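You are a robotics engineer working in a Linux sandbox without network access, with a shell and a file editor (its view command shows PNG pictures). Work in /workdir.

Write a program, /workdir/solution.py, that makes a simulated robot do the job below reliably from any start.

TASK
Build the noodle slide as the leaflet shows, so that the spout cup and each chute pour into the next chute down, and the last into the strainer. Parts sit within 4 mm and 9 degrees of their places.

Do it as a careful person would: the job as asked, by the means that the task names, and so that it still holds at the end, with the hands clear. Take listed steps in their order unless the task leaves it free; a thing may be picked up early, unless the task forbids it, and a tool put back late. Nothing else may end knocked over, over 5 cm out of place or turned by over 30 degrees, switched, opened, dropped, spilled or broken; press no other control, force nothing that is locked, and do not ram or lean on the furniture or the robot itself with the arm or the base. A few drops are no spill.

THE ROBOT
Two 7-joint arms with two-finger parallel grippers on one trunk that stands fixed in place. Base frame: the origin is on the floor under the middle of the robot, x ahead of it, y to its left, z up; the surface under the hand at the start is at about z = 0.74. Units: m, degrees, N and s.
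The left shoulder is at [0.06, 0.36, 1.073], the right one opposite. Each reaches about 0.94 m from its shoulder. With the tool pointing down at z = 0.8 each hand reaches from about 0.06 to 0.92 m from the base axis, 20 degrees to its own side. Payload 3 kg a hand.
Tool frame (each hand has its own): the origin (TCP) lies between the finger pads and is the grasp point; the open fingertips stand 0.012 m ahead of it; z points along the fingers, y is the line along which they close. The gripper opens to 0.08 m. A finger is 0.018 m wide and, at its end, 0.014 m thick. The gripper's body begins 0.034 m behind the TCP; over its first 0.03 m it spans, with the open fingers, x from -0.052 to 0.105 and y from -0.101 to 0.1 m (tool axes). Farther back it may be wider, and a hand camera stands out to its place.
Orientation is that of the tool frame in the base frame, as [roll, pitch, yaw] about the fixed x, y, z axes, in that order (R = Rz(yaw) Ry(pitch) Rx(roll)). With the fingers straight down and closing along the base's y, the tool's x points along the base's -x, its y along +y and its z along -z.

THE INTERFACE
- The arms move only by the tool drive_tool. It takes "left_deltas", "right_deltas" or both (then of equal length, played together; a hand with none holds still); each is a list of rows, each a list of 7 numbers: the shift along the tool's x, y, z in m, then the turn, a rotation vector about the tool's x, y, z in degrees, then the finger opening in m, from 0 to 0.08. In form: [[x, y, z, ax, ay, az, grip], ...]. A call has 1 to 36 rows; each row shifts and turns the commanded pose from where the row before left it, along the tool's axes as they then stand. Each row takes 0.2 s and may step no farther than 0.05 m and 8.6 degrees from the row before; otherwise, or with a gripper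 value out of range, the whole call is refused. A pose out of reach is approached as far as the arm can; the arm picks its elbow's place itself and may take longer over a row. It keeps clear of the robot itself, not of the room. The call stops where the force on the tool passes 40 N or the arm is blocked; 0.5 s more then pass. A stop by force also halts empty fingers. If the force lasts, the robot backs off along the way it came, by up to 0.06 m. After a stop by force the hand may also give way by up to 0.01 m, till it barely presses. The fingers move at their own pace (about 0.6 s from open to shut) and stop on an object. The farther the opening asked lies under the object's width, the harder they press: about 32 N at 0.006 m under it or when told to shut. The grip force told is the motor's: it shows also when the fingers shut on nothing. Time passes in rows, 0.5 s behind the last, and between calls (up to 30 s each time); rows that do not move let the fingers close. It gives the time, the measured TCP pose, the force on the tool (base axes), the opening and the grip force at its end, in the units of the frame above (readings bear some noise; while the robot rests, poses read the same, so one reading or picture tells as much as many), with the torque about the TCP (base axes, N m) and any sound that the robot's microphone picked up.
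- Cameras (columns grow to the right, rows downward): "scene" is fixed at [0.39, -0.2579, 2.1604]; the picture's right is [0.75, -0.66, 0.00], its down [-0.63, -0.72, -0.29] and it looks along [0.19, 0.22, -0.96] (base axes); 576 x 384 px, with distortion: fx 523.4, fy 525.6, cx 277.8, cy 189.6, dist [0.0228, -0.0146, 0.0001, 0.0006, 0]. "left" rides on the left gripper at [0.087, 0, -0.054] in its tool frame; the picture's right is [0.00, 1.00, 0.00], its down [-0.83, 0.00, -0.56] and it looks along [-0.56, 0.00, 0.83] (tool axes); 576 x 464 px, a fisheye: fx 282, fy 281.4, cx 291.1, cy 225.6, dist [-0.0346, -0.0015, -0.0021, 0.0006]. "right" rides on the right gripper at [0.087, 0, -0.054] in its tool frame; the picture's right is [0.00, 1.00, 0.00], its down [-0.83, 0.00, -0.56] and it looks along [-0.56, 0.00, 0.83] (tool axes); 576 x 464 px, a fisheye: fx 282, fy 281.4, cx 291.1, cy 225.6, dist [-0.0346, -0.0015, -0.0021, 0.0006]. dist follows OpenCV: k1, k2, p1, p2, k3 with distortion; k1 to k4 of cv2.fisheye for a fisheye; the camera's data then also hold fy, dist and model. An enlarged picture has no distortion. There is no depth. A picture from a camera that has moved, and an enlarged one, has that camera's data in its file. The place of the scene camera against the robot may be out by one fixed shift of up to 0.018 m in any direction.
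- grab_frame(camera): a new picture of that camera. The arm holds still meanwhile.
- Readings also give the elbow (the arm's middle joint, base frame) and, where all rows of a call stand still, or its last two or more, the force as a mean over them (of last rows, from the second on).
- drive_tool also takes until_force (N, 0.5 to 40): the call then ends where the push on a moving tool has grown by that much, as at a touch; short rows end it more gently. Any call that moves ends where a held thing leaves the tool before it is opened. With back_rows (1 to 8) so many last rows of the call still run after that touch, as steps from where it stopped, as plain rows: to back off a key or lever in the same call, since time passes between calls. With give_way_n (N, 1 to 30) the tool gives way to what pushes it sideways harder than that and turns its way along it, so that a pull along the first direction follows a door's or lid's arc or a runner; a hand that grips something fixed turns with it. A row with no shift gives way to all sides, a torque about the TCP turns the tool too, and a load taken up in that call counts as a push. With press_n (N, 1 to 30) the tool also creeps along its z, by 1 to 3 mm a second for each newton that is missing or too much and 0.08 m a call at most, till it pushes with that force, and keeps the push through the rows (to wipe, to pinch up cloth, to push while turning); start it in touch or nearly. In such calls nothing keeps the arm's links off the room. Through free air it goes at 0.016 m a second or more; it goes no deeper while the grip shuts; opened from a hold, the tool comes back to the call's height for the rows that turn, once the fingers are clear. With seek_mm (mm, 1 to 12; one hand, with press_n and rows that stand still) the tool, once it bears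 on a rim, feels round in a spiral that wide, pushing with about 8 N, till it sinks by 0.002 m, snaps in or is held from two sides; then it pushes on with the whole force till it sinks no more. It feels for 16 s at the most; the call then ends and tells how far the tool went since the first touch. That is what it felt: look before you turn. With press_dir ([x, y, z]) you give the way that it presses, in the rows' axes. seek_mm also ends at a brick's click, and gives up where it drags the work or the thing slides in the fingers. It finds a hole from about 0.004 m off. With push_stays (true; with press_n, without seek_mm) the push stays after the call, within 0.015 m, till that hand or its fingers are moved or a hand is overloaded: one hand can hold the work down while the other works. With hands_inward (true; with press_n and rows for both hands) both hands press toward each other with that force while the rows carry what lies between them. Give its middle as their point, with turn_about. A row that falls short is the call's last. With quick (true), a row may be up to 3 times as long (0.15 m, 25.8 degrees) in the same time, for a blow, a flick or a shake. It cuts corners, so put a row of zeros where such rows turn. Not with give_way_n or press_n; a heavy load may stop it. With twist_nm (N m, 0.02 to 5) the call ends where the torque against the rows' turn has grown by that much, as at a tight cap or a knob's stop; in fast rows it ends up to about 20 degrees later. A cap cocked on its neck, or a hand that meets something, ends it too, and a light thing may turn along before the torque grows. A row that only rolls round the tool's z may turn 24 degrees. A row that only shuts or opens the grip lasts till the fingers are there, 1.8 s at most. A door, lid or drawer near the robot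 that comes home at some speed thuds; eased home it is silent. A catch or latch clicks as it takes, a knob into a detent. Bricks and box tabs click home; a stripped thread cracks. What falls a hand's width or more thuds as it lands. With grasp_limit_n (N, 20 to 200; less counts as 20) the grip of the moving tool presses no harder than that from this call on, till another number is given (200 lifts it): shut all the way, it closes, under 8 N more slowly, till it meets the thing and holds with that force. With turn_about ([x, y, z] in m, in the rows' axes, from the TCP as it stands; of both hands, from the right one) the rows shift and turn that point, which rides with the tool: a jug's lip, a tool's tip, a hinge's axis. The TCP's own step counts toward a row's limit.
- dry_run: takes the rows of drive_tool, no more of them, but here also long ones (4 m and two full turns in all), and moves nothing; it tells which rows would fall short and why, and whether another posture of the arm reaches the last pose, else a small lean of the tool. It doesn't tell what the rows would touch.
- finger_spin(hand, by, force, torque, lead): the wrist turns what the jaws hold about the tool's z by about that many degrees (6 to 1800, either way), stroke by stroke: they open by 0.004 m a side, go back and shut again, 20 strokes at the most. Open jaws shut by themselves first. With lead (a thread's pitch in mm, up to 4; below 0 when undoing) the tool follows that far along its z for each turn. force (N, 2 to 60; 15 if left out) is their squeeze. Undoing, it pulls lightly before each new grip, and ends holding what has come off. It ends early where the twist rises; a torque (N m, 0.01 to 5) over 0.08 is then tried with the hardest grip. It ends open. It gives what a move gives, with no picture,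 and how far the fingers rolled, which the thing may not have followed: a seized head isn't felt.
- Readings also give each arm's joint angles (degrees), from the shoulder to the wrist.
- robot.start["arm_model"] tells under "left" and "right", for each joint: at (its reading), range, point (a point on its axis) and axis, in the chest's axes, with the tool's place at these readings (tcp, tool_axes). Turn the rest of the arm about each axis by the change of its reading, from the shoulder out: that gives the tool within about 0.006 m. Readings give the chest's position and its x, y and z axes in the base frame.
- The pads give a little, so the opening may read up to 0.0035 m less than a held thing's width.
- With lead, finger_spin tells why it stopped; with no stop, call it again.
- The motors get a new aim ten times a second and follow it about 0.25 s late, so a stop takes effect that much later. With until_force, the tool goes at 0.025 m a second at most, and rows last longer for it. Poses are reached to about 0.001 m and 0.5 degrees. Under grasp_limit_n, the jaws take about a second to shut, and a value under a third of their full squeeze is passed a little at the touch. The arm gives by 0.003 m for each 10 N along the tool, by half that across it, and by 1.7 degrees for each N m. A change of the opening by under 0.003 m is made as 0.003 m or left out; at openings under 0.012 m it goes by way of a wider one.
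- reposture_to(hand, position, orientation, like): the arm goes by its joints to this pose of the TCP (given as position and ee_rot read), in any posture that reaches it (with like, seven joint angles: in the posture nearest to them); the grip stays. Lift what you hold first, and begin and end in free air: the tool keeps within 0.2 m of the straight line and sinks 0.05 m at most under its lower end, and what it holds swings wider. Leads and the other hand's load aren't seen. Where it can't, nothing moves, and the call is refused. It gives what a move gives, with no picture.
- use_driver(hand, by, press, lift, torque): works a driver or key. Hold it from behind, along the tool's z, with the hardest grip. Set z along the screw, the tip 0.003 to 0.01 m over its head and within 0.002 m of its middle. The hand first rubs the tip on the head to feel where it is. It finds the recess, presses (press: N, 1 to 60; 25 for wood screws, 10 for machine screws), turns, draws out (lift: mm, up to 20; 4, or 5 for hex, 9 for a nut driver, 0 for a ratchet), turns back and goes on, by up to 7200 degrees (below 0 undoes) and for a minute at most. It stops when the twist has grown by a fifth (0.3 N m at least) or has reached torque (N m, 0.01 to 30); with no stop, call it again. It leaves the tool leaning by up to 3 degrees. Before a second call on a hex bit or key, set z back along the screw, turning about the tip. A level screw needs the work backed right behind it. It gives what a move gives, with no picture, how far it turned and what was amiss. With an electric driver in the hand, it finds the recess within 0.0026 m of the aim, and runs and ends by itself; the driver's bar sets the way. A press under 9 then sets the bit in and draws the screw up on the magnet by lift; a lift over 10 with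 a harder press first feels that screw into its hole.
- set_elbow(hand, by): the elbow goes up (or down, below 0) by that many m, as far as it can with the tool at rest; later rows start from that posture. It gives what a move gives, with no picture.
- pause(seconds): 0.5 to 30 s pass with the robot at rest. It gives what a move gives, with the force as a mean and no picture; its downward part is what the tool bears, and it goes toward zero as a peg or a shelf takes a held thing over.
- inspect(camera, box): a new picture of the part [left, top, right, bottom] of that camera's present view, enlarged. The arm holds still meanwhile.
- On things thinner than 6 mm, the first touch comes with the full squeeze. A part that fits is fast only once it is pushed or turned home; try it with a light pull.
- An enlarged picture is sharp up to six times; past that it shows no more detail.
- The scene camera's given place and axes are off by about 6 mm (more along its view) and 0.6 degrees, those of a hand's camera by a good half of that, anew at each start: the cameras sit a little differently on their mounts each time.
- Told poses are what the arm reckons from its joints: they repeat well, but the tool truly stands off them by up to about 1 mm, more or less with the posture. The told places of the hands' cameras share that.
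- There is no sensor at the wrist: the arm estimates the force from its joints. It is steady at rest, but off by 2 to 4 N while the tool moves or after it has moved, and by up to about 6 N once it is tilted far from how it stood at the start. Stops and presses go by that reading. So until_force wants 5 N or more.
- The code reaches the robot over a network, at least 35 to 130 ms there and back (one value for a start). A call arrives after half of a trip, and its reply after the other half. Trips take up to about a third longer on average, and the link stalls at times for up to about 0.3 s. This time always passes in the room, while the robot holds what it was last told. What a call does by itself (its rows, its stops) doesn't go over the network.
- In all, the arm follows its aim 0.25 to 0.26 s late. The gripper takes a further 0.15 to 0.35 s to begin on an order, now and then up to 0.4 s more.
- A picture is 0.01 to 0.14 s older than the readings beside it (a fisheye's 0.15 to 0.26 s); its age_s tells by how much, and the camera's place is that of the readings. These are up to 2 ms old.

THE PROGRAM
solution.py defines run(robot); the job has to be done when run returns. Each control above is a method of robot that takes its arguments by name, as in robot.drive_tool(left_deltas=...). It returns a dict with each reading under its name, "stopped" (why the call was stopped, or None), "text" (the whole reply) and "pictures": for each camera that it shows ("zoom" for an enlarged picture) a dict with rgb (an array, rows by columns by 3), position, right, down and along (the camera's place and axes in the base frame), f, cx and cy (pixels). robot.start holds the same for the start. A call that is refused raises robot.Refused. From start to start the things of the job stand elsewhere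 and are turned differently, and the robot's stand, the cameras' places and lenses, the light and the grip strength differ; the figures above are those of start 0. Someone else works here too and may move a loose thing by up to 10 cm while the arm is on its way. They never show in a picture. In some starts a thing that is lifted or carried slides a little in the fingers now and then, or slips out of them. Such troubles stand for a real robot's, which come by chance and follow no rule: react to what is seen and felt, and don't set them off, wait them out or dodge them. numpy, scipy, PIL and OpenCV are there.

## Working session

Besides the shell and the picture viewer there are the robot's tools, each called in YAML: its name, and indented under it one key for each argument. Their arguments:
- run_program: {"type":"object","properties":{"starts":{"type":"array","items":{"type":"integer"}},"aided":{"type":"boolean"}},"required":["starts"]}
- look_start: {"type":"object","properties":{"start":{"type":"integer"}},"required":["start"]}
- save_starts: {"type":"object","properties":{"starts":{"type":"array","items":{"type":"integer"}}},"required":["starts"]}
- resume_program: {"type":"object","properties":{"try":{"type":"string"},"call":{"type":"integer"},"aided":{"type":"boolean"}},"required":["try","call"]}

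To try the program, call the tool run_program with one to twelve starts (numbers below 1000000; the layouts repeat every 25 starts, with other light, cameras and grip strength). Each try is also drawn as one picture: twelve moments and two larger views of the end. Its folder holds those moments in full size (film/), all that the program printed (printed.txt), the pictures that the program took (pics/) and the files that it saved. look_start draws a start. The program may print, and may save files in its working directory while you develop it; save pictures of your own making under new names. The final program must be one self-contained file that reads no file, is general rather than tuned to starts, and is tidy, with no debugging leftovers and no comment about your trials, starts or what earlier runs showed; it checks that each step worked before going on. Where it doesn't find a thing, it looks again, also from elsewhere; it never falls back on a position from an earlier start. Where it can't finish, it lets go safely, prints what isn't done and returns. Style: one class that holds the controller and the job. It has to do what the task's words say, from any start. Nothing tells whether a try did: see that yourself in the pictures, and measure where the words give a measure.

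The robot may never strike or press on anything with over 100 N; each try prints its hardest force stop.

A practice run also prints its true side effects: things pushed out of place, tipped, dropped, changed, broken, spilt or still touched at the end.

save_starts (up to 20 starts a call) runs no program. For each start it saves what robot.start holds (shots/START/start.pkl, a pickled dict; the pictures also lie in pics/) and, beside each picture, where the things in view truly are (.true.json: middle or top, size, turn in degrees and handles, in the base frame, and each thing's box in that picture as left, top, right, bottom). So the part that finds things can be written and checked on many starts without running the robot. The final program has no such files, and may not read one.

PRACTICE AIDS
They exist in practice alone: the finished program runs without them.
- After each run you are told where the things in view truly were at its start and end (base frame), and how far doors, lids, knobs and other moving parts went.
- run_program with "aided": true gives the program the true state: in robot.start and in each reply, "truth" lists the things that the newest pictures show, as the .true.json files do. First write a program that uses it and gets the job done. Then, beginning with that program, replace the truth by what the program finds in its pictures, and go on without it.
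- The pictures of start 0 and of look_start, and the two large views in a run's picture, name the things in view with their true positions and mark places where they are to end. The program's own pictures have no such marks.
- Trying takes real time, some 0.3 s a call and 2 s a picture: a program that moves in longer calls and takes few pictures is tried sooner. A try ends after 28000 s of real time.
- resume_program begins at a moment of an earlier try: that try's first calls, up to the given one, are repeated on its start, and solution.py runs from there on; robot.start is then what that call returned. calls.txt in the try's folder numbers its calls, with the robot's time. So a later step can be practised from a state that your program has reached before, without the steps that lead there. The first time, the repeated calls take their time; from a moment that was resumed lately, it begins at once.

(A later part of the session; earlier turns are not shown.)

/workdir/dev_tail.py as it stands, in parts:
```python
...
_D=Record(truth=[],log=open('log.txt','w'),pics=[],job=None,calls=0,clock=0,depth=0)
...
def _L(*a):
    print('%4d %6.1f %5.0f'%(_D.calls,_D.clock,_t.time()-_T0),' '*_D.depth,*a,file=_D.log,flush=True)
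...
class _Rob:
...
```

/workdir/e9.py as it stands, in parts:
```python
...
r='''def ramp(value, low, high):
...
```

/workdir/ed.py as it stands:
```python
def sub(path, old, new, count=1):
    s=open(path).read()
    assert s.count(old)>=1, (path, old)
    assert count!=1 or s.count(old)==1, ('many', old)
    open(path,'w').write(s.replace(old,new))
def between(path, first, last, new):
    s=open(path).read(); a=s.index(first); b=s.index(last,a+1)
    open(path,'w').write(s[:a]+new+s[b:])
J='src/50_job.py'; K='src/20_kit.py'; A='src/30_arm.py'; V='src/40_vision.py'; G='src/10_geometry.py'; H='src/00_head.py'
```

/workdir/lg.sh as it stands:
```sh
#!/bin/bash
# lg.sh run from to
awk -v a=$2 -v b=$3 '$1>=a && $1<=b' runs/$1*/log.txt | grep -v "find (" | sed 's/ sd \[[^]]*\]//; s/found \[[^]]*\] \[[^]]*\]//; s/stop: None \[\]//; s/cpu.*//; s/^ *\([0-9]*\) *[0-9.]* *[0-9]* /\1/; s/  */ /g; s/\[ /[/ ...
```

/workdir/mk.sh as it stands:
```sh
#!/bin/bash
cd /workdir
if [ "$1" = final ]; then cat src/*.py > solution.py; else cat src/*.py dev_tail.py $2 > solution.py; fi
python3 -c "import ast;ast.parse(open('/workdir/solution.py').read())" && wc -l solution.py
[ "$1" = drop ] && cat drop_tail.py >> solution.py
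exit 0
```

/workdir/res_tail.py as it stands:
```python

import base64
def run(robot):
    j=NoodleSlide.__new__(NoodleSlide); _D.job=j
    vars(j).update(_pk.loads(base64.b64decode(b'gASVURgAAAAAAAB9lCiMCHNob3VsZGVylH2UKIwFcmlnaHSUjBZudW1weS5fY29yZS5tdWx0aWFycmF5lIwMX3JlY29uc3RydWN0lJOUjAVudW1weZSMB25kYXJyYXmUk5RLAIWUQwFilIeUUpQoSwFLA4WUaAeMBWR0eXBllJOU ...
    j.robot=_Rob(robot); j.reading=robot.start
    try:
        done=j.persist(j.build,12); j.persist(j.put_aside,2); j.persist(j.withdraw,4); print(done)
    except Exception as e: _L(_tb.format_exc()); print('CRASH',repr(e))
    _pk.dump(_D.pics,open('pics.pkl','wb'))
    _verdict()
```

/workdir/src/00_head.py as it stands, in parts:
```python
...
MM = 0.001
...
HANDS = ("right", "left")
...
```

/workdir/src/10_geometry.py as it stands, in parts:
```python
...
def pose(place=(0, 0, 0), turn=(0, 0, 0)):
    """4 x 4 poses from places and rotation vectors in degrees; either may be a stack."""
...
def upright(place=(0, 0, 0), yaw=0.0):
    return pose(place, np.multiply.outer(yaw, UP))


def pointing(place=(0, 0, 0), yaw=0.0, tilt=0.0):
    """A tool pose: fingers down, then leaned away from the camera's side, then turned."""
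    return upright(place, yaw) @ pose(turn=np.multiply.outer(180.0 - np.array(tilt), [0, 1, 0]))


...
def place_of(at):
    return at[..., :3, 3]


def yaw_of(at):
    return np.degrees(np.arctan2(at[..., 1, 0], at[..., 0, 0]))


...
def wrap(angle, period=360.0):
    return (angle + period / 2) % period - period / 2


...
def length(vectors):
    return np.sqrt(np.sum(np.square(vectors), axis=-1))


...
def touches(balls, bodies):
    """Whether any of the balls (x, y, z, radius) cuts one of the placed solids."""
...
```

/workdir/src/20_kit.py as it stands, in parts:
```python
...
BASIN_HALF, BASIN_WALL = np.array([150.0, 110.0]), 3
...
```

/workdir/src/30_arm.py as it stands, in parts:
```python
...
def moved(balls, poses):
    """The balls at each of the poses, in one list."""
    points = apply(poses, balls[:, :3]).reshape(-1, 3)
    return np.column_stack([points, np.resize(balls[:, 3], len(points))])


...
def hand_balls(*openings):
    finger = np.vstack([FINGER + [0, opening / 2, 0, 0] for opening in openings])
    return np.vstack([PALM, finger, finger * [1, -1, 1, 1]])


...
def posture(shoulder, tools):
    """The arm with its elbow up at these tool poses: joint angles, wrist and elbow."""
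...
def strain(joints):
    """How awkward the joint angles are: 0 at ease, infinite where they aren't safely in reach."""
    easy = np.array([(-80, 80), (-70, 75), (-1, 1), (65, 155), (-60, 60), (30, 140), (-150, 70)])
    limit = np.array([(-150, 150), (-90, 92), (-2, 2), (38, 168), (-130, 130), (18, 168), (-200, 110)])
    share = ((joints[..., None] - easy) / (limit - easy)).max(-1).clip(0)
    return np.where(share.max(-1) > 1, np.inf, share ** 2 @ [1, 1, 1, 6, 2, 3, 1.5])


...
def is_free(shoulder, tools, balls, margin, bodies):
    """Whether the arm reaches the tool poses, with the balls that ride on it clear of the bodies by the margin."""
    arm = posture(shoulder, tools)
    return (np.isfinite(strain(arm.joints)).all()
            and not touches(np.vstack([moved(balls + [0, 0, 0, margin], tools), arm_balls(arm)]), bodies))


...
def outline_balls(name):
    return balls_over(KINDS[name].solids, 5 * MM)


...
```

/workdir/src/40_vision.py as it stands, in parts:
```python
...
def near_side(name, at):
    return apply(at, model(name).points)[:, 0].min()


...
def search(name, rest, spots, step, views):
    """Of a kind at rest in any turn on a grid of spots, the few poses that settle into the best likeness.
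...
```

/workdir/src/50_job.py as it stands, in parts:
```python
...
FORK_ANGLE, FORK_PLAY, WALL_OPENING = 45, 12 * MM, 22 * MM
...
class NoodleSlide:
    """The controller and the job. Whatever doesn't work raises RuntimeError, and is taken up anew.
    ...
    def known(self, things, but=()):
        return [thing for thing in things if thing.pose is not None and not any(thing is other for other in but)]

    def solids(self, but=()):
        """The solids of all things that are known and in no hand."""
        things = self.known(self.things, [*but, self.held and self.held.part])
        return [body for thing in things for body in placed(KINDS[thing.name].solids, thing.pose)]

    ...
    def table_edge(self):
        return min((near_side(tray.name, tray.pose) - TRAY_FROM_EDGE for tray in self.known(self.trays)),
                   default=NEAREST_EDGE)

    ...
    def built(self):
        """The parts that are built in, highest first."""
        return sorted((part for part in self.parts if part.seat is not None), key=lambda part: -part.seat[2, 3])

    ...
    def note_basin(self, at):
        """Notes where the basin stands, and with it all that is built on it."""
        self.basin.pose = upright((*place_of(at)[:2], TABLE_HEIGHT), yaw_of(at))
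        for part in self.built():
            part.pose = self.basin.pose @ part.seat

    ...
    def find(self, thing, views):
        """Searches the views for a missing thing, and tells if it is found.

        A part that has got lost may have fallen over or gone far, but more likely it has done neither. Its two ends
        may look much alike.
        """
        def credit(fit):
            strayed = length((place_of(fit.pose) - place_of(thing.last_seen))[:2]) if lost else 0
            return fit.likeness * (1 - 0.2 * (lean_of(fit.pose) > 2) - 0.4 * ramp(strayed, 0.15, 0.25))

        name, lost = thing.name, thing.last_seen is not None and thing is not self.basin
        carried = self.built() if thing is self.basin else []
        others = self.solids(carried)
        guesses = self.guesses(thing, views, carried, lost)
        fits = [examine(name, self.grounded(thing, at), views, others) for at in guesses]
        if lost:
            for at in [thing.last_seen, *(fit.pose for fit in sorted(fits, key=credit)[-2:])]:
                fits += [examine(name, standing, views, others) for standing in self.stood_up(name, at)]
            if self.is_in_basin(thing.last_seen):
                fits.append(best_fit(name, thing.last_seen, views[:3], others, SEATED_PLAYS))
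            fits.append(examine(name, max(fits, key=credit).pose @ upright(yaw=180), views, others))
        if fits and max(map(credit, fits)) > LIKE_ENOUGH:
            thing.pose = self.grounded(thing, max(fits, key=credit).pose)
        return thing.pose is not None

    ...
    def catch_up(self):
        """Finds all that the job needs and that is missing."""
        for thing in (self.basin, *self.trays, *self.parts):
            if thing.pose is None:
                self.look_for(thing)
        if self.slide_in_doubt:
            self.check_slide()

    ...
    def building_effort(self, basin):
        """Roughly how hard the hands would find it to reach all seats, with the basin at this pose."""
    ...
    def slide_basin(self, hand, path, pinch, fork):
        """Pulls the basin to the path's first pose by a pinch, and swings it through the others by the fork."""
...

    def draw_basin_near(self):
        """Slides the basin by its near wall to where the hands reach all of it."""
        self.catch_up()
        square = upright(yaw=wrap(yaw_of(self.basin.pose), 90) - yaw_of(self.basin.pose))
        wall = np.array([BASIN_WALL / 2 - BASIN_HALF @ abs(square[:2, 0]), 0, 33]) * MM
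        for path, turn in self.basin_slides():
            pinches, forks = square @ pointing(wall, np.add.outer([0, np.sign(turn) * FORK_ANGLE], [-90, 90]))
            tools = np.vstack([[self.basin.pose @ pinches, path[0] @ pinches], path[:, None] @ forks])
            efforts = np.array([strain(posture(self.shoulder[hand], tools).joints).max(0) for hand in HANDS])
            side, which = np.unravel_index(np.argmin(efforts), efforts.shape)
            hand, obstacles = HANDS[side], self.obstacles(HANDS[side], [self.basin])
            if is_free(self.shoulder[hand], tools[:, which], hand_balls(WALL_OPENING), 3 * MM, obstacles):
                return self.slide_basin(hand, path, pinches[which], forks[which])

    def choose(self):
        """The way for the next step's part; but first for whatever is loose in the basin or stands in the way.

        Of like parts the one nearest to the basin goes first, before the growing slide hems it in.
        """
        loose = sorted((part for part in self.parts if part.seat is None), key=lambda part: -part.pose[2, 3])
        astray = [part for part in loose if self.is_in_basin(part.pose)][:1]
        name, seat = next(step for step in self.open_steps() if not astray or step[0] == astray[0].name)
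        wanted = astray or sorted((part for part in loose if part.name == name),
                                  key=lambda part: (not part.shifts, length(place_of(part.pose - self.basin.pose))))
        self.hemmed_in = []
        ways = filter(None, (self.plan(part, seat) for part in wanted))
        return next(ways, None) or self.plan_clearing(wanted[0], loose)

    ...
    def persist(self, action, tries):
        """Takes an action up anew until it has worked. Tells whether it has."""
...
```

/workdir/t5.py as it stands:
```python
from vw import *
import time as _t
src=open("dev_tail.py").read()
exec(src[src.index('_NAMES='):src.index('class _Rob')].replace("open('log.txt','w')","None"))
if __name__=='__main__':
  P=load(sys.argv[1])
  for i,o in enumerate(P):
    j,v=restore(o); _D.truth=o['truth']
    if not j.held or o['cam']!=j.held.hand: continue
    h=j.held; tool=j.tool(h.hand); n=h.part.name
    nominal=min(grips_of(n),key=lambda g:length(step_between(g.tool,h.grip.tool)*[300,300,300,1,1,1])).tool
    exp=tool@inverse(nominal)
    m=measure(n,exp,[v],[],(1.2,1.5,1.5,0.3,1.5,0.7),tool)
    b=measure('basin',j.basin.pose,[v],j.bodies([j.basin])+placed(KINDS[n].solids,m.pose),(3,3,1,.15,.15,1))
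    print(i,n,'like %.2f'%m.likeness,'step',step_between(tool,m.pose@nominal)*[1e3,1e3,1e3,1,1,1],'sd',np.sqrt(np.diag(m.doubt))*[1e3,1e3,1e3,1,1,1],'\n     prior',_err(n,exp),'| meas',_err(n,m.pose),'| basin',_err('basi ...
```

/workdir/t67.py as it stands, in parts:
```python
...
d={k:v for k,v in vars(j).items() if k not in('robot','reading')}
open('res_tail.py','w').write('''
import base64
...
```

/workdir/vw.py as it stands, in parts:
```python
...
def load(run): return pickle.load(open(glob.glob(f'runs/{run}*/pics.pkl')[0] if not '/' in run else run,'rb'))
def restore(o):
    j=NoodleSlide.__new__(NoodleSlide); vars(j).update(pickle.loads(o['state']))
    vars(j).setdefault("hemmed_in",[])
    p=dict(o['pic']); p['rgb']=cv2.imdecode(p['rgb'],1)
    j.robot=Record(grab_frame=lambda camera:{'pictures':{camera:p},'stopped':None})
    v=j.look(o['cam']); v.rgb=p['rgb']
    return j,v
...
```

```bash
cd /workdir; echo 522; grep -n "DROP" runs/065_start522/log.txt; a=$(grep DROP runs/065_start522/log.txt | awk '{print $1}'); awk -v a=$a '$1>=a' runs/065_start522/log.txt | grep -v "exam\|fit[0-9]\|PIC" | sed 's/  */ /g' | cut -c1-170 | head -40; echo 506; ./lg.sh 065_start506 18 52 230 | grep -v "PIC"
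```

```text
522
192: 111  224.9   383   ##DROP chute 1 [ 0.5 -0.1  0.9]
 111 224.9 383 fetch w 44.7 err [-0.1 0.9 0.1] yaw 0.3 lean 0.4/0 cpu 0.3
 111 224.9 383 plan chute left final=True effort 0.0 tilt 0 open 64/46 along 0 cpu 0.2
 111 224.9 383 ##DROP chute 1 [ 0.5 -0.1 0.9]
 112 232.1 394 !!MOVED bamboo chute [ 4. -409. -744.] to [0.654, -0.234, 0.026] yaw 1.0 14.0 tilt 0 foot 0.0 [('right', [0.6799, -0.5674, 1.1194]), ('left', [0.5052, -0.1
 113 234.2 396 deliver RAISES RuntimeError('the chute slipped out of the fingers')
 119 255.1 428 find ('chute', False) cpu 3.2
 124 271.8 458 find ('chute', False) cpu 4.4
 128 282.2 479 find ('chute', False) cpu 5.7
 133 301.3 511 find ('chute', ([0.652, 0.175, 0.744], 'err [0.3 0. 0. ] yaw 0.3 lean 0.0/0')) cpu 7.7
 133 301.3 511 look_for chute cpu 22.2
 133 301.3 515 plan None cpu 3.8
 133 301.3 519 plan None cpu 3.7
 133 301.3 519 plan chute left final=True effort 4.3 tilt -10 open 64/46 along -45 cpu 0.4
 136 324.3 540 drive left 5 {'until_force': 7} [713.7 239.3 793.2] F [ 0.2 -2.4 0.2] w 0.0644 N 0.0 stop: None [] 
 138 327.2 545 fetch w 44.9 err [-0.1 -0.7 -0. ] yaw 0.7 lean 0.0/0 cpu 0.3
 138 327.2 545 plan chute left final=True effort 2.0 tilt -10 open 64/46 along -45 cpu 0.2
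 140 331.5 554 check_held err [0.2 0.9 0.7] yaw -0.5 lean 0.4/0 cpu 0.1
 142 334.8 559 drive left 1 {'until_force': 6} [ 556.9 -201.6 835.5] F [ 1.8 -0.4 4.8] w 0.0449 N 30.1 stop: None [] 
 142 334.8 559 lower twist 0 gap -0.6 err [0.3 1.1 2.1] yaw 0.0 lean 0.0/1 cpu 0.0
 144 336.8 563 deliver ==== open 7 cpu 1.0
 144 336.8 563 plan short pillar left final=True effort 0.2 tilt -20 open 30/12 along 0 cpu 0.5
 147 345.3 572 drive left 5 {'until_force': 7} [676.3 321.1 844.8] F [ 1. -0.6 1. ] w 0.0299 N 0.0 stop: None [] 
 149 347.9 574 fetch w 11.0 err [1. 0.2 0. ] yaw 0.6 lean 0.1/0 cpu 0.3
 149 347.9 575 plan short pillar left final=True effort 0.1 tilt -20 open 30/12 along -0 cpu 0.4
 151 354.9 583 check_held err [-0.2 0. -0.3] yaw 1.1 lean 0.5/0 cpu 0.1
 153 358.1 587 drive left 1 {'until_force': 6} [ 639.5 -209.1 852.4] F [ 1.6 -0.1 5.1] w 0.011 N 30.0 stop: None [] 
 153 358.1 587 lower twist 0 gap -0.1 err [-0.2 0.1 0. ] yaw 1.0 lean 0.0/0 cpu 0.0
 155 360.5 590 deliver ==== open 6 cpu 1.1
 155 360.5 596 plan None cpu 4.2
 155 360.5 604 plan None cpu 4.4
 155 360.5 608 plan_clearing tallest pillar cpu 2.7
 158 380.1 621 drive left 5 {'until_force': 7} [564.4 318.2 930.6] F [-0.3 -0.1 0.3] w 0.0302 N 0.1 stop: None [] 
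 160 382.5 624 fetch w 11.3 err [ 0.3 -0. -0.3] yaw 0.5 lean 0.0/0 cpu 0.3
 161 390.1 633 !!SLID tallest pillar [3.8 0.2 3.7] tilt 4 z 0.791
 162 390.1 634 check_held err [0.4 0.8 0.6] yaw 0.6 lean 3.5/4 cpu 0.1
 164 393.0 637 drive left 1 {'until_force': 6} [ 619.9 -356.8 930.9] F [ 1.8 -1.2 3.4] w 0.0113 N 29.9 stop: None [] 
 164 393.0 637 lower twist 0 gap 0.4 err [ 1.1 0.5 -0.2] yaw 0.1 lean 0.1/1 cpu 0.0
 165 394.8 639 put_aside cpu 0.5
 165 394.8 643 plan None cpu 3.9
 165 394.8 647 plan None cpu 3.9
506
19 calibrate (8, [array([87.7, -1.2, -51.6]), array([84.4, -3.9, -53.4])], 'err [-0.7 -0.8 0.] yaw -0.4 lean 0.0/0') 
19 fit3 blue tray like 0.58 share 1.00 step [0.1 -1. -0.6 -0. -0.2 -0.6] err [0.1 -1.4 0.2] yaw -0.0 lean 0.2/0
19 fit3 blue tray like 0.58 share 1.00 step [1. -2. -0.8 0. -0.2 -0.3] err [-0. -1.1 0.7] yaw 0.1 lean 0.2/0
19 fit3 blue tray like 0.58 share 1.00 step [0.3 -2. -0.7 -0. -0.2 -0.5] err [0.1 -1.4 0.4] yaw -0.0 lean 0.2/0
19 fit3 cream tray like 0.55 share 1.00 step [-0.5 -0.7 -1.1 -0.1 0.1 -0.1] err [-0.2 -1.7 0.] yaw 0.3 lean 0.1/0
19 fit3 cream tray like 0.53 share 1.00 step [-0. -0.5 0.1 -0. 0.1 -0.4] err [0.4 -1.6 -0.6] yaw 0.4 lean 0.1/0
19 fit3 cream tray like 0.54 share 1.00 step [-0.3 0.2 0.7 -0. -0.1 -0.1] err [1.3 -1.3 -0.9] yaw 0.8 lean 0.1/0
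19 fit3 leaflet like 0.58 share 0.40 step [0.2 -0.6 0.3 -0. 0. 0.3] no truth
19 fit3 leaflet like 0.55 share 0.41 step [0.2 -0.9 0.1 -0. 0. 0.5] no truth
19 fit3 leaflet like 0.39 share 0.39 step [-0.5 1.2 -0.1 0. 0. -0.5] no truth
19 fit3 tallest pillar like 0.56 share 1.00 step [0.4 0. 0.1 0. -0. -0.3] err [-0.7 -1.4 0.1] yaw 1.0 lean 0.0/0
19 fit3 tallest pillar like 0.54 share 1.00 step [-0.2 -0.2 0. 0. -0. -0.5] err [-0.7 -1.3 0.] yaw 2.5 lean 0.0/0
19 fit3 tallest pillar like 0.54 share 1.00 step [-0.5 -0.5 -0. 0. -0. 0.6] err [-0.7 -1.4 -0.] yaw -6.1 lean 0.0/0
19 fit3 chute like 0.52 share 1.00 step [0. 0.6 -0.5 0. 0. 0.8] err [-0.1 -1.2 -0.5] yaw 0.2 lean 0.0/0
19 fit3 chute like 0.53 share 1.00 step [0.9 0.1 -0.4 0. 0. 0.2] err [-0.2 -1.2 -0.4] yaw 0.2 lean 0.0/0
19 fit3 chute like 0.54 share 1.00 step [0.6 0.6 -0.4 0. 0. 0.7] err [-0.2 -1.2 -0.4] yaw 0.2 lean 0.0/0
19 fit3 chute like 0.44 share 1.00 step [-0.1 -0. -0.1 0. -0. 0.3] err [-0.7 -0.9 -0.1] yaw 0.6 lean 0.0/0
19 fit3 chute like 0.44 share 1.00 step [-0.2 -0.3 -0.1 0. -0. 0.2] err [-0.7 -1. -0.1] yaw 0.5 lean 0.0/0
19 fit3 chute like 0.46 share 1.00 step [0.1 0.2 -0.4 -0. -0. -0.1] err [-0.4 -0.9 -0.4] yaw -0.1 lean 0.0/0
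19 fit3 chute like 0.45 share 1.00 step [0.3 0. -0.1 0. -0. -0.3] err [-0.8 -1. -0.1] yaw 0.5 lean 0.0/0
19 fit3 chute like 0.45 share 1.00 step [-0.2 -0.3 -0.1 0. -0. 0.2] err [-0.7 -1. -0.1] yaw 0.5 lean 0.0/0
19 fit3 chute like 0.45 share 1.00 step [0.5 0.5 -0.1 0. -0. 0.3] err [-0.8 -1. -0.1] yaw 0.5 lean 0.0/0
19 fit3 tall pillar like 0.52 share 1.00 step [-0.4 -0.5 0.1 0. 0. 0.5] err [-1. -1.3 0.1] yaw -6.2 lean 0.0/0
19 fit3 tall pillar like 0.54 share 1.00 step [0.3 -0. 0.2 0. 0. 0.2] err [-1.1 -1.3 0.2] yaw -3.0 lean 0.0/0
19 fit3 tall pillar like 0.54 share 1.00 step [-0.7 -0.6 0.1 0. 0. -0.] err [-1. -1.3 0.1] yaw -1.2 lean 0.0/0
19 fit3 spout cup like 0.55 share 1.00 step [0.4 1. -0.4 0. -0. -0.1] err [0.7 -1.9 -0.4] yaw -0.9 lean 0.0/0
19 fit3 spout cup like 0.56 share 1.00 step [0.3 0.5 -0.3 0. -0. 0.] err [0.4 -1.8 -0.3] yaw -1.3 lean 0.0/0
19 fit3 spout cup like 0.56 share 1.00 step [-0.4 -0.5 -0. 0. -0. -0.1] err [-0.2 -1.5 -0.] yaw -0.9 lean 0.0/0
19 fit3 short pillar like 0.46 share 1.00 step [0.5 0.2 0.1 0. 0. 0.1] err [-1.1 -1.1 0.1] yaw -6.8 lean 0.0/0
19 fit3 short pillar like 0.44 share 1.00 step [0.1 -0.5 0. 0. 0. -0.2] err [-1. -1. 0.] yaw 4.1 lean 0.0/0
19 fit3 short pillar like 0.41 share 1.00 step [-0.7 -3.2 -0.3 0. 0. 0.2] err [-0.3 -0.4 -0.3] yaw -9.8 lean 0.0/0
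19 fit3 strainer like 0.49 share 0.89 step [0.1 0. -0.9 0. -0. 0.] err [-0.6 -0.7 -0.9] yaw 0.0 lean 0.0/0
19 fit3 strainer like 0.51 share 0.90 step [-0.3 0.8 -1. 0. -0. 0.] err [-0.5 -0.7 -1.] yaw 0.0 lean 0.0/0
19 fit3 strainer like 0.52 share 0.90 step [0.1 0.9 -1. 0. -0. -0.] err [-0.6 -0.8 -1.] yaw 0.0 lean 0.0/0
19 fit3 pump like 0.43 share 1.00 step [-0.3 0.2 -0.2 -0. -0. 0.] err [0.4 -1.8 -0.2] yaw 35.4 lean 0.0/0
19 fit3 pump like 0.43 share 1.00 step [0.9 -0.2 0.1 -0. -0. 0.] err [-0.2 -1.7 0.1] yaw 34.9 lean 0.0/0
19 fit3 pump like 0.44 share 1.00 step [-0.7 0.5 -0.3 -0. -0. 0.] err [0.6 -2. -0.3] yaw 19.8 lean 0.0/0
19 fit3 lid like 0.59 share 1.00 step [-0.4 0. 0. -0. -0. -0.] err [0. -1.3 0.] yaw 0.0 lean 0.0/0
19 fit3 lid like 0.59 share 1.00 step [-0.5 0.5 0.1 -0. -0. -0.] err [-0.1 -1.3 0.1] yaw 0.0 lean 0.0/0
19 fit3 lid like 0.60 share 1.00 step [-0.4 -0.1 -0. -0. -0. -0.] err [0.1 -1.3 -0.] yaw 0.0 lean 0.0/0
19 fit3 dish like 0.57 share 1.00 step [-0.2 -0.2 -0.2 -0. 0. -0.] err [0. -0.7 -0.2] yaw 0.0 lean 0.0/0
19 fit3 dish like 0.58 share 1.00 step [0.2 -0.2 -0. 0. 0. 0.] err [-0.1 -0.8 -0.] yaw 0.0 lean 0.0/0
19 fit3 dish like 0.57 share 1.00 step [-0.6 0.6 -0.1 -0. 0. -0.] err [0. -0.8 -0.1] yaw 0.0 lean 0.0/0
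19 fit3 dish like 0.53 share 1.00 step [-0.4 0. 0.4 0. -0. 0.] err [-0.6 -0.5 0.4] yaw 0.0 lean 0.0/0
19 fit3 dish like 0.53 share 1.00 step [-0.3 0. 0.4 0. -0. -0.] err [-0.6 -0.4 0.4] yaw 0.0 lean 0.0/0
19 fit3 dish like 0.53 share 1.00 step [0.2 -0.7 0.5 0. -0. 0.] err [-0.7 -0.4 0.5] yaw 0.0 lean 0.0/0
19 fit3 shortest pillar like 0.38 share 1.00 step [-0.3 -0.5 -0.1 0. 0. -0.1] err [-0.6 -0.7 -0.1] yaw -0.6 lean 0.0/0
19 fit3 shortest pillar like 0.39 share 1.00 step [0.4 0.9 0.1 0. 0. 0.] err [-0.9 -1. 0.1] yaw -5.7 lean 0.0/0
19 fit3 shortest pillar like 0.38 share 1.00 step [0.8 0.8 0.2 0. 0. -0.1] err [-1.1 -1. 0.2] yaw 2.2 lean 0.0/0
19 survey 
22 set_elbow {'hand': 'right', 'by': 0.1} None
23 fit1 basin like 0.60 share 0.81 step [-0.5 -0.5 0.4 -0.2 0.2 -0.] err [-0.4 -0.3 0.4] yaw -0.4 lean 0.2/0
23 exam basin like 0.60 share 0.81 step [-0.5 -0.5 0.4 -0.2 0.2 -0.] err [-0.4 -0.3 0.4] yaw -0.4 lean 0.2/0
24 drive right 3 {'uf': 7} [644.9 -54.6 773.2] F [0. -0.4 -0.1] w 0.0217 N 0.1 
26 !!MOVED noodle basin [-55. -38. 0.] to [0.735, -0.06, 0.756] yaw -167.0 -167.0 tilt 0 foot 0.74 [('right', [0.5906, -0.0943, 0.7733]), ('left', [0.6787, 0.4409, 1.1183])]
26 drive right 2 {'uf': 25} [590.6 -94.3 773.3] F [3.2 2. 0.3] w 0.003 N 38.5 
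27 !!MOVED noodle basin [-112. -7. -1.] to [0.623, -0.067, 0.755] yaw -167.0 90.0 tilt 1 foot 0.737 [('right', [0.6725, 0.0811, 0.7719]), ('left', [0.6787, 0.4408, 1.1183])]
27 drive right 31 {'uf': 25} [672.5 81.1 771.9] F [-1.3 -0.3 1.3] w 0.0144 N 8.4 
34 fit3 basin like 0.47 share 1.00 step [-0.1 -0.3 -0.6 -0.2 -0. -0.] err [-0.2 -0.1 2.9] yaw -0.5 lean 0.2/1
34 fit3 basin like 0.47 share 1.00 step [0.2 -0.4 0. -0.2 -0. 0.1] err [-0.2 -0.1 2.9] yaw -0.5 lean 0.2/1
34 fit3 basin like 0.47 share 1.00 step [-0.3 0.1 0.9 -0.2 -0. -0.2] err [-0.2 -0.1 2.7] yaw -0.5 lean 0.2/1
34 fit3 basin like 0.47 share 1.00 step [0. -0. -0.1 -0.2 -0. 0.] err [-0.2 -0.1 2.9] yaw -0.5 lean 0.2/1
34 check_slide 
34 slide_basin RAISES ("the basin didn't slide along")
34 draw_basin_near RAISES ("the basin didn't slide along")
34 draw_basin_near 
34 plan pump right final=True effort 10.6 tilt -50 open 62/44 along -4 
37 fit1 pump like 0.61 share 1.00 step [-1.1 1.3 -0.1 -0. -0. -0.] err [-0.1 -0.4 -0.1] yaw 19.8 lean 0.0/0
37 exam pump like 0.61 share 1.00 step [-1.1 1.3 -0.1 -0. -0. -0.] err [-0.1 -0.4 -0.1] yaw 19.8 lean 0.0/0
38 drive right 5 {'uf': 7} [933.2 -446.1 788.] F [-1. 1.7 -1.3] w 0.0627 N 0.0 
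40 fetch w 43.7 err [-0.3 -0.1 -0.3] yaw 19.6 lean 0.3/0 
40 plan pump right final=True effort 2.9 tilt -50 open 62/44 along -4 
42 check_held err [-0.3 0.1 -0.3] yaw 19.5 lean 0.2/0 
42 fit1 basin like 0.36 share 0.28 step [-0.2 -0.4 -0.2 -0.1 0. 0.3] err [0.3 -0.3 2.8] yaw -0.2 lean 0.1/1
44 drive right 1 {'uf': 6} [623.2 -172.6 813.1] F [1.8 -0.6 -2.3] w 0.0437 N 37.8 stop: force [] 
45 drive right 2 {'press_n': 7} [622.4 -172.1 810.8] F [-3.1 -0.9 9.1] w 0.0437 N 38.2 
46 drive right 2 {'press_n': 7} [621.9 -171.6 810.3] F [-2.3 -1. 4.5] w 0.0437 N 37.9 
47 drive right 4 {'press_n': 9} [622.1 -171.4 810.5] F [-2.9 -1.5 7.] w 0.0437 N 37.8 
48 drive right 2 {'press_n': 7} [621.5 -171.2 809.7] F [-1.3 -0.1 5.1] w 0.0437 N 37.6 
49 drive right 4 {'press_n': 9} [621.6 -171.1 809.3] F [-1.9 -1. 6.3] w 0.0437 N 37.2 
50 drive right 2 {'press_n': 7} [621.2 -171.6 805.2] F [0.9 0.6 -1.] w 0.0437 N 38.0 
51 drive right 4 {'press_n': 9} [621.5 -171.5 799.3] F [-0.2 -1.9 7.8] w 0.0437 N 38.4 
51 lower twist 20 gap -0.7 err [-0.1 -0.4 0.9] yaw -0.2 lean 0.1/0 
```

View /workdir/runs/065_start506/film.png

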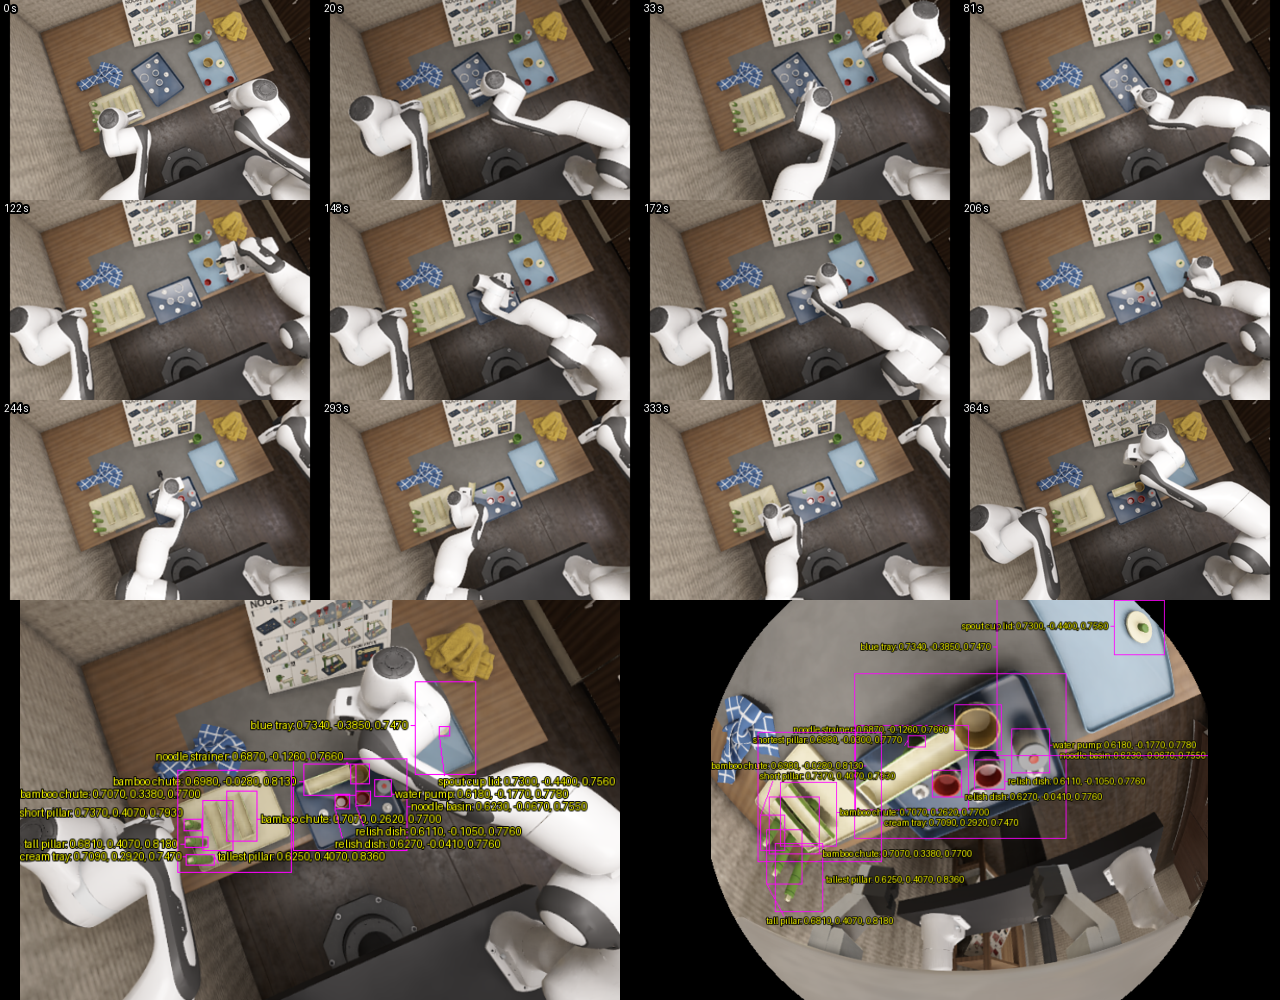

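```bash
cd /workdir; cat > t69.py <<'E'
import re,glob,numpy as np
for f in sorted(glob.glob('runs/0[3-6]*/log.txt')):
    L=open(f).read().split('\n')
    for i,l in enumerate(L):
        m=re.search(r"MOVED noodle basin \[(.*?)\] to \[(.*?)\] yaw (\S+) (\S+) tilt (\S+)",l)
        if not m: continue
        d=re.search(r"drive (\w+) (\d+) \{'until_force': 25\} \[(.*?)\].* w (\S+) N (\S+) stop: (\S+)",L[i+1])
        y0,y1=float(m[3]),float(m[4]); turn=(y1-y0+180)%360-180
        if not d or abs(turn)<8: continue
        c=np.array(eval('['+m[2]+']')); t=np.array(list(map(float,d[3].split())))/1000
        a=np.radians(y1); r=t[:2]-c[:2]; loc=np.array([r@[np.cos(a),np.sin(a)],r@[-np.sin(a),np.cos(a)]])*1000
        print(f[5:-8],'turn %4.0f'%turn,'to',c[:2],'tool in basin',loc.round(),'rows',d[2],'w',d[4],'N',d[5],d[6],'tilt',m[5])
E
python3 t69.py | tail -60
```

```text
031_start106 turn   -8 to [ 0.73  -0.053] tool in basin [148.  -0.] rows 2 w 0.0039 N 21.3 None tilt 0
031_start106 turn   -8 to [ 0.731 -0.045] tool in basin [149.  -1.] rows 2 w 0.0048 N 20.8 None tilt 0
031_start131 turn  -11 to [ 0.731 -0.06 ] tool in basin [149.   0.] rows 2 w 0.0029 N 37.1 None tilt 0
031_start131 turn  -11 to [ 0.724 -0.062] tool in basin [148.  -1.] rows 2 w 0.0029 N 37.1 None tilt 0
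031_start131 turn  -11 to [ 0.716 -0.062] tool in basin [148.  -1.] rows 2 w 0.0029 N 37.3 None tilt 0
031_start131 turn  -11 to [ 0.709 -0.061] tool in basin [148.   1.] rows 2 w 0.0029 N 36.7 None tilt 0
032_start106 turn  -93 to [ 0.7   -0.065] tool in basin [149.   1.] rows 31 w 0.02 N 17.0 None tilt 0
032_start143 turn  -65 to [ 0.7   -0.019] tool in basin [148.   1.] rows 23 w 0.0185 N 17.9 None tilt 0
037_start128 turn   31 to [0.735 0.051] tool in basin [-148.   -9.] rows 23 w 0.0197 N 24.4 None tilt 0
042_start203 turn   29 to [0.738 0.024] tool in basin [-149.   -9.] rows 23 w 0.0225 N 20.4 None tilt 0
042_start206 turn  -91 to [ 0.704 -0.063] tool in basin [148.  -3.] rows 31 w 0.0207 N 16.9 None tilt 0
043_start218 turn  -32 to [ 0.724 -0.025] tool in basin [148. -11.] rows 23 w 0.0206 N 22.4 None tilt 0
043_start293 turn  -32 to [ 0.73  -0.018] tool in basin [148.  -3.] rows 23 w 0.0209 N 24.9 None tilt 0
049_start356 turn  -92 to [ 0.705 -0.064] tool in basin [148.   2.] rows 31 w 0.0205 N 16.6 None tilt 0
049_start368 turn  -60 to [ 0.693 -0.007] tool in basin [148.  -9.] rows 23 w 0.0213 N 15.8 None tilt 0
051_start403 turn   31 to [0.739 0.042] tool in basin [-149.    2.] rows 23 w 0.0205 N 16.6 None tilt 0
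051_start406 turn  -88 to [ 0.685 -0.069] tool in basin [148. -31.] rows 31 w 0.0228 N 19.6 None tilt 0
051_start418 turn  -61 to [ 0.698 -0.02 ] tool in basin [148. -14.] rows 23 w 0.0218 N 15.8 None tilt 0
065_start503 turn   32 to [0.736 0.049] tool in basin [-149.   -8.] rows 23 w 0.0201 N 27.1 None tilt 0
065_start506 turn -103 to [ 0.623 -0.067] tool in basin [148. -49.] rows 31 w 0.0144 N 8.4 None tilt 1
```

```bash
cd /workdir; python3 - <<'E'
from ed import *
between(J,'    def basin_slides(self):','    # ------------------------------------------------------------ handling','''    def overhang(self, basin):
        """How much nearer the basin's middle is to the table's edge than half its width."""
        return max(self.table_edge() + BASIN_HALF.min() * MM - basin[0, 3], 0)

    def basin_slides(self):
        """Free slides to the table's near edge as (path, turn), the most useful first: a pull, then maybe a swing."""
        def slide(start, aside, turn):
            pull = max(near_side("basin", start @ upright(yaw=turn)) - self.table_edge(), -self.overhang(start))
            shares = np.linspace(0, 1, 9)[1:]
            return pose(np.outer(shares, (-pull, aside, 0))) @ start @ upright(yaw=shares * turn)

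        rim, slides = outline_balls("basin")[::9] + [0, 0, 0, 6 * MM], []
        for aside in np.arange(-4, 5) * 0.02:
            pull = slide(self.basin.pose, aside, 0)
            if touches(moved(rim, pull), self.solids([self.basin, self.leaflet])):
                continue
            slides.append((self.building_effort(pull[-1]) + 4 * abs(aside), pull[-1:], 0))
            for turn in (-90, -60, -30, 30, 60, 90):
                swing = slide(pull[-1], 0, turn)
                swept, others = moved(rim, swing), self.solids([self.basin])
                if not touches(swept, others):
                    effort = self.building_effort(swing[-1]) + 4 * abs(aside) + 1 + abs(turn) / 90
                    effort += 4 * touches(swept + [0, 0, 0, FORK_PLAY], others)
                    slides.append((effort, np.vstack([pull[-1:], swing]), turn))
        staying = self.building_effort(self.basin.pose) - 0.5 if self.overhang(self.basin.pose) < 0.02 else np.inf
        return [(path, turn) for effort, path, turn in sorted(slides, key=lambda each: each[0]) if effort < staying]

''')
E
cat > t70.py <<'E'
from t5 import *
P=load('065_start506'); j=restore(P[8])[0]; print(j.basin.pose[:2,3],yaw_of(j.basin.pose),j.table_edge())
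b0=j.basin.pose
def show():
    t0=time.time(); S=j.basin_slides(); print('  at',j.basin.pose[:2,3].round(3),'%.0f'%yaw_of(j.basin.pose),'stay %.1f'%j.building_effort(j.basin.pose),'%.1fs'%(time.time()-t0))
    seen=set()
    for path,turn in S:
        if turn in seen: continue
        seen.add(turn); print('     ',turn,path[0][:2,3].round(3),path[-1][:2,3].round(3),'%.1f'%j.building_effort(path[-1]))
    return S
S=show()
for t in (-60,-30):
    c=[p for p,turn in S if turn==t]
    if c: j.note_basin(c[0][-1]); print('after',t); show()
j.note_basin(S[0][0][4]); print('after half of best'); show()
j.note_basin(S[0][0][6]); print('after 3/4 of best'); show()
j.note_basin(upright((0.623,-0.067,0),90)); print('overhang'); show()
E
python3 t70.py
```

```text
[ 0.79 -0.02] -167.3944977275049 0.567182480054374
  at [ 0.79 -0.02] -167 stay 48.6 3.8s
      -90 [ 0.73 -0.06] [ 0.7  -0.06] 0.6
      -60 [ 0.73 -0.06] [ 0.73 -0.06] 3.1
      90 [ 0.73 -0.06] [ 0.7  -0.06] 2.8
      -30 [ 0.73 -0.1 ] [ 0.73 -0.1 ] 6.2
      60 [ 0.73 -0.06] [ 0.71 -0.06] 7.6
      0 [ 0.73 -0.06] [ 0.73 -0.06] 11.5
      30 [ 0.73 -0.06] [ 0.73 -0.06] 13.6
after -60
  at [ 0.73 -0.06] 133 stay 3.1 2.0s
      -30 [ 0.73 -0.06] [ 0.7  -0.06] 0.6
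after -30
  at [ 0.73 -0.1 ] 163 stay 6.2 2.7s
      -60 [ 0.73 -0.06] [ 0.7  -0.06] 0.6
      -30 [ 0.73 -0.06] [ 0.73 -0.06] 3.1
after half of best
  at [ 0.72 -0.06] 148 stay 3.2 2.3s
      -30 [ 0.72 -0.06] [ 0.72 -0.06] 0.9
      -60 [ 0.72 -0.06] [ 0.68 -0.06] 0.7
      0 [ 0.72 -0.04] [ 0.72 -0.04] 2.4
after 3/4 of best
  at [ 0.71 -0.06] 125 stay 0.9 1.9s
overhang
  at [ 0.62 -0.07] 90 stay 0.0 2.2s
      0 [ 0.68 -0.05] [ 0.68 -0.05] 0.1
      30 [ 0.68 -0.07] [ 0.68 -0.07] 0.3
      60 [ 0.68 -0.07] [ 0.68 -0.07] 0.6
      90 [ 0.68 -0.07] [ 0.68 -0.07] 1.1
      -90 [ 0.68 -0.07] [ 0.68 -0.07] 2.0
      -30 [ 0.68 -0.07] [ 0.68 -0.07] 5.4
      -60 [ 0.68 -0.07] [ 0.68 -0.07] 5.8
```

```bash
cd /workdir; python3 - <<'E'
from ed import *
sub(J,'for turn in (-90, -60, -30, 30, 60, 90):','for turn in (-60, -30, 30, 60):')
between(J,'    def draw_basin_near(self):','    def choose(self):','''    def draw_basin_near(self):
        """Slides the basin to where the hands reach all of it; a wide turn is made in several swings."""
        for _ in range(3):
            self.catch_up()
            slide = self.plan_slide()
            if not slide:
                return
            self.slide_basin(*slide)

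''')
sub(J,'''    # ------------------------------------------------------------ handling
''','''    def plan_slide(self):
        """The hand, the path, and the pinch and the fork on the basin's near wall, for a slide that is worth it."""
        square = upright(yaw=wrap(yaw_of(self.basin.pose), 90) - yaw_of(self.basin.pose))
        wall = np.array([BASIN_WALL / 2 - BASIN_HALF @ abs(square[:2, 0]), 0, 33]) * MM
        for path, turn in self.basin_slides():
            pinches, forks = square @ pointing(wall, np.add.outer([0, np.sign(turn) * FORK_ANGLE], [-90, 90]))
            tools = np.vstack([[self.basin.pose @ pinches, path[0] @ pinches], path[:, None] @ forks])
            efforts = np.array([strain(posture(self.shoulder[hand], tools).joints).max(0) for hand in HANDS])
            side, which = np.unravel_index(np.argmin(efforts), efforts.shape)
            hand, obstacles = HANDS[side], self.obstacles(HANDS[side], [self.basin])
            if is_free(self.shoulder[hand], tools[:, which], hand_balls(WALL_OPENING), 3 * MM, obstacles):
                return hand, path, pinches[which], forks[which]
        return None

    # ------------------------------------------------------------ handling
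''')
E
cat > t71.py <<'E'
from t5 import *
from multiprocessing import Pool
fs={}
for f in sorted(glob.glob('runs/0[45]*/pics.pkl')+glob.glob('runs/06[35]*/pics.pkl')):
    fs[int(f.split('start')[1].split('/')[0])%25]=f
def one(k):
    P=load(fs[k]); j=None
    for o in P[7:12]:
        s=pickle.loads(o['state'])
        if all(t.pose is not None for t in s['things'] if t.name!='leaflet'): j=restore(o)[0]; break
    if j is None: return '%d ?'%k
    out='%d (%.2f %.2f %.0f) %.1f'%(k,*j.basin.pose[:2,3],yaw_of(j.basin.pose),j.building_effort(j.basin.pose))
    for _ in range(4):
        s=j.plan_slide()
        if not s: break
        j.note_basin(s[1][-1]); out+=' -> %s (%.2f %.2f %.0f) %.1f'%(s[0][0],*j.basin.pose[:2,3],yaw_of(j.basin.pose),j.building_effort(j.basin.pose))
    return out
if __name__=='__main__':
    with Pool(4) as p: print('\n'.join(p.map(one,sorted(fs))))
E
OMP_NUM_THREADS=1 python3 t71.py
```

```text
0 (0.77 0.03 -92) 46.4 -> r (0.62 0.01 -92) 0.2
1 (0.76 0.06 -91) 20.2 -> r (0.62 0.06 -91) 0.6
2 (0.77 0.01 -87) 18.4 -> r (0.63 0.01 -87) 0.2
3 (0.83 -0.00 -9) 72.0 -> r (0.74 0.04 21) 1.8
4 (0.74 -0.08 -87) 9.5 -> l (0.64 -0.08 -87) 0.3
5 (0.74 -0.11 -94) 13.7 -> l (0.65 -0.11 -94) 1.2
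6 (0.79 -0.02 -167) 48.6 -> l (0.73 -0.06 133) 3.1 -> r (0.70 -0.06 103) 0.6
7 (0.75 0.07 -87) 18.0 -> r (0.64 0.07 -87) 1.2
8 (0.77 -0.03 -83) 16.0 -> l (0.64 -0.03 -83) 0.1
9 (0.75 0.01 -91) 13.8 -> r (0.64 0.01 -91) 0.4
10 (0.80 -0.13 178) 47.0 -> l (0.71 -0.09 178) 6.2
11 (0.79 -0.08 -90) 48.9 -> l (0.68 -0.08 -90) 1.7
12 (0.75 0.08 -94) 20.4 -> r (0.63 0.04 -94) 0.6
13 (0.74 -0.12 -93) 16.4 -> l (0.62 -0.12 -93) 0.6
14 (0.84 -0.04 -94) 80.5 -> r (0.68 -0.02 -94) 1.1
15 (0.78 0.04 -171) 50.4 -> l (0.67 0.00 -171) 1.0
16 (0.76 -0.00 -84) 10.1 -> l (0.64 -0.00 -84) 0.2
17 (0.78 0.03 -99) 26.9 -> r (0.65 0.03 -99) 0.7
18 (0.80 0.02 167) 48.4 -> r (0.71 -0.02 107) 0.2
19 (0.76 -0.06 172) 13.9 -> l (0.67 -0.04 172) 0.4
20 (0.79 -0.07 -94) 51.8 -> l (0.69 -0.07 -94) 2.3
21 (0.80 0.02 -92) 53.7 -> r (0.69 0.02 -92) 1.8
22 (0.76 -0.12 -91) 21.0 -> l (0.63 -0.12 -91) 0.7
23 (0.77 -0.06 166) 38.7 -> r (0.68 -0.04 166) 0.5
24 (0.79 0.04 -88) 50.1 -> r (0.64 0.02 -88) 0.4
```

```bash
cd /workdir; python3 - <<'E'
from ed import *
sub(J,'''            strayed = length((place_of(fit.pose) - place_of(thing.last_seen))[:2]) if lost else 0
''','''            if any(length(place_of(fit.pose - twin.pose)) < 0.02 for twin in twins):
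                return 0.0
            strayed = length((place_of(fit.pose) - place_of(thing.last_seen))[:2]) if lost else 0
''')
sub(J,'''        carried = self.built() if thing is self.basin else []
''','''        twins = [part for part in self.known(self.parts) if part.name == name]
        carried = self.built() if thing is self.basin else []
''')
E
grep -n "PIC" runs/065_start506/log.txt | sed -n 9,14p; sed -n 27,37p runs/065_start506/calls.txt | tr '\n' ';'
cat > t72.py <<'E'
from t5 import *
import base64
P=load('065_start506'); j=restore(P[12])[0]; print(j.basin.pose[:2,3],yaw_of(j.basin.pose),j.held,j.opening)
d={k:v for k,v in vars(j).items() if k not in('robot','reading')}
open('res_tail.py','w').write('''
import base64
def run(robot):
    j=NoodleSlide.__new__(NoodleSlide); _D.job=j
    vars(j).update(_pk.loads(base64.b64decode(%r)))
    j.robot=_Rob(robot); j.reading=robot.start
    try: print(j.persist(j.draw_basin_near,6)); j.persist(j.withdraw,4)
    except Exception as e: _L(_tb.format_exc()); print('CRASH',repr(e))
'''%base64.b64encode(pickle.dumps(d)))
E
python3 t72.py; ./mk.sh dev res_tail.py
```

```text
80:  23   73.1   159    PIC 8 right
88:  30   99.0   193     PIC 9 right
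89:  32  103.3   199     PIC 10 right
90:  34  107.4   205     PIC 11 right
101:  37  126.2   228   PIC 12 right
107:  42  140.4   277   PIC 13 right
27 94.7 s drive_tool;28 96.3 s drive_tool;29 99.0 s drive_tool;30 99.2 s grab_frame;31 103.3 s drive_tool;32 103.5 s grab_frame;33 107.4 s drive_tool;34 107.7 s grab_frame;35 122.3 s drive_tool;36 126.2 s drive_tool;37 126.3 s grab_frame;[ 0.62 -0.07] 89.5007315555832 None {'right': 0.0625, 'left': 0.08}
1933 solution.py
```

resume_program:
  try: "065_start506"
  call: 33
  aided: true

```text
start 506: the program ran to its end; ended at 328 s after 84 calls; force stops 0; side effects: none; picture: runs/066_start506/film.png
truly, at the start (base frame, m): noodle basin middle [0.791, -0.022, 0.756], turned -167.0 degrees; shortest pillar middle [0.793, 0.407, 0.769], turned 0.0 degrees; short pillar middle [0.737, 0.407, 0.793], turned 0.0 degrees; tall pillar middle [0.681, 0.407, 0.818], turned 0.0 degrees; tallest pillar middle [0.625, 0.407, 0.836], turned 0.0 degrees; bamboo chute middle [0.708, 0.186, 0.77], turned 0.0 degrees; bamboo chute middle [0.707, 0.262, 0.77], turned 0.0 degrees; bamboo chute middle [0.707, 0.338, 0.77], turned 0.0 degrees; spout cup middle [0.934, -0.348, 0.771], turned 84.0 degrees; spout cup lid middle [0.73, -0.44, 0.756], turned -179.0 degrees; water pump middle [0.939, -0.443, 0.768], turned 55.0 degrees; noodle strainer middle [0.762, -0.36, 0.764], turned -98.0 degrees; relish dish middle [0.646, -0.307, 0.757], turned 10.0 degrees; relish dish middle [0.607, -0.447, 0.757], turned -59.0 degrees; cream tray middle [0.709, 0.292, 0.747], turned 0.0 degrees; tea towel middle [0.946, 0.333, 0.757], its own corners [[0.984, 0.461, 0.741], [0.956, 0.367, 0.741], [0.836, 0.24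, 0.741], [1.049, 0.277, 0.741]], 30% lying open
truly, at the end (base frame, m): noodle basin middle [0.631, -0.063, 0.755], turned 90.0 degrees; shortest pillar middle [0.793, 0.407, 0.769], turned 0.0 degrees; short pillar middle [0.737, 0.407, 0.793], turned 0.0 degrees; tall pillar middle [0.681, 0.407, 0.818], turned 0.0 degrees; tallest pillar middle [0.625, 0.407, 0.836], turned 0.0 degrees; bamboo chute middle [0.708, 0.186, 0.77], turned 0.0 degrees; bamboo chute middle [0.707, 0.262, 0.77], turned 0.0 degrees; bamboo chute middle [0.707, 0.338, 0.77], turned 0.0 degrees; spout cup middle [0.934, -0.348, 0.771], turned 84.0 degrees; spout cup lid middle [0.73, -0.44, 0.756], turned -179.0 degrees; water pump middle [0.939, -0.443, 0.768], turned 55.0 degrees; noodle strainer middle [0.762, -0.36, 0.764], turned -98.0 degrees; relish dish middle [0.646, -0.307, 0.757], turned 10.0 degrees; relish dish middle [0.607, -0.447, 0.757], turned -59.0 degrees; cream tray middle [0.709, 0.292, 0.747], turned 0.0 degrees; blue tray middle [0.734, -0.385, 0.747], turned -89.0 degrees
Trouble: the basin didn't slide along.
False
```

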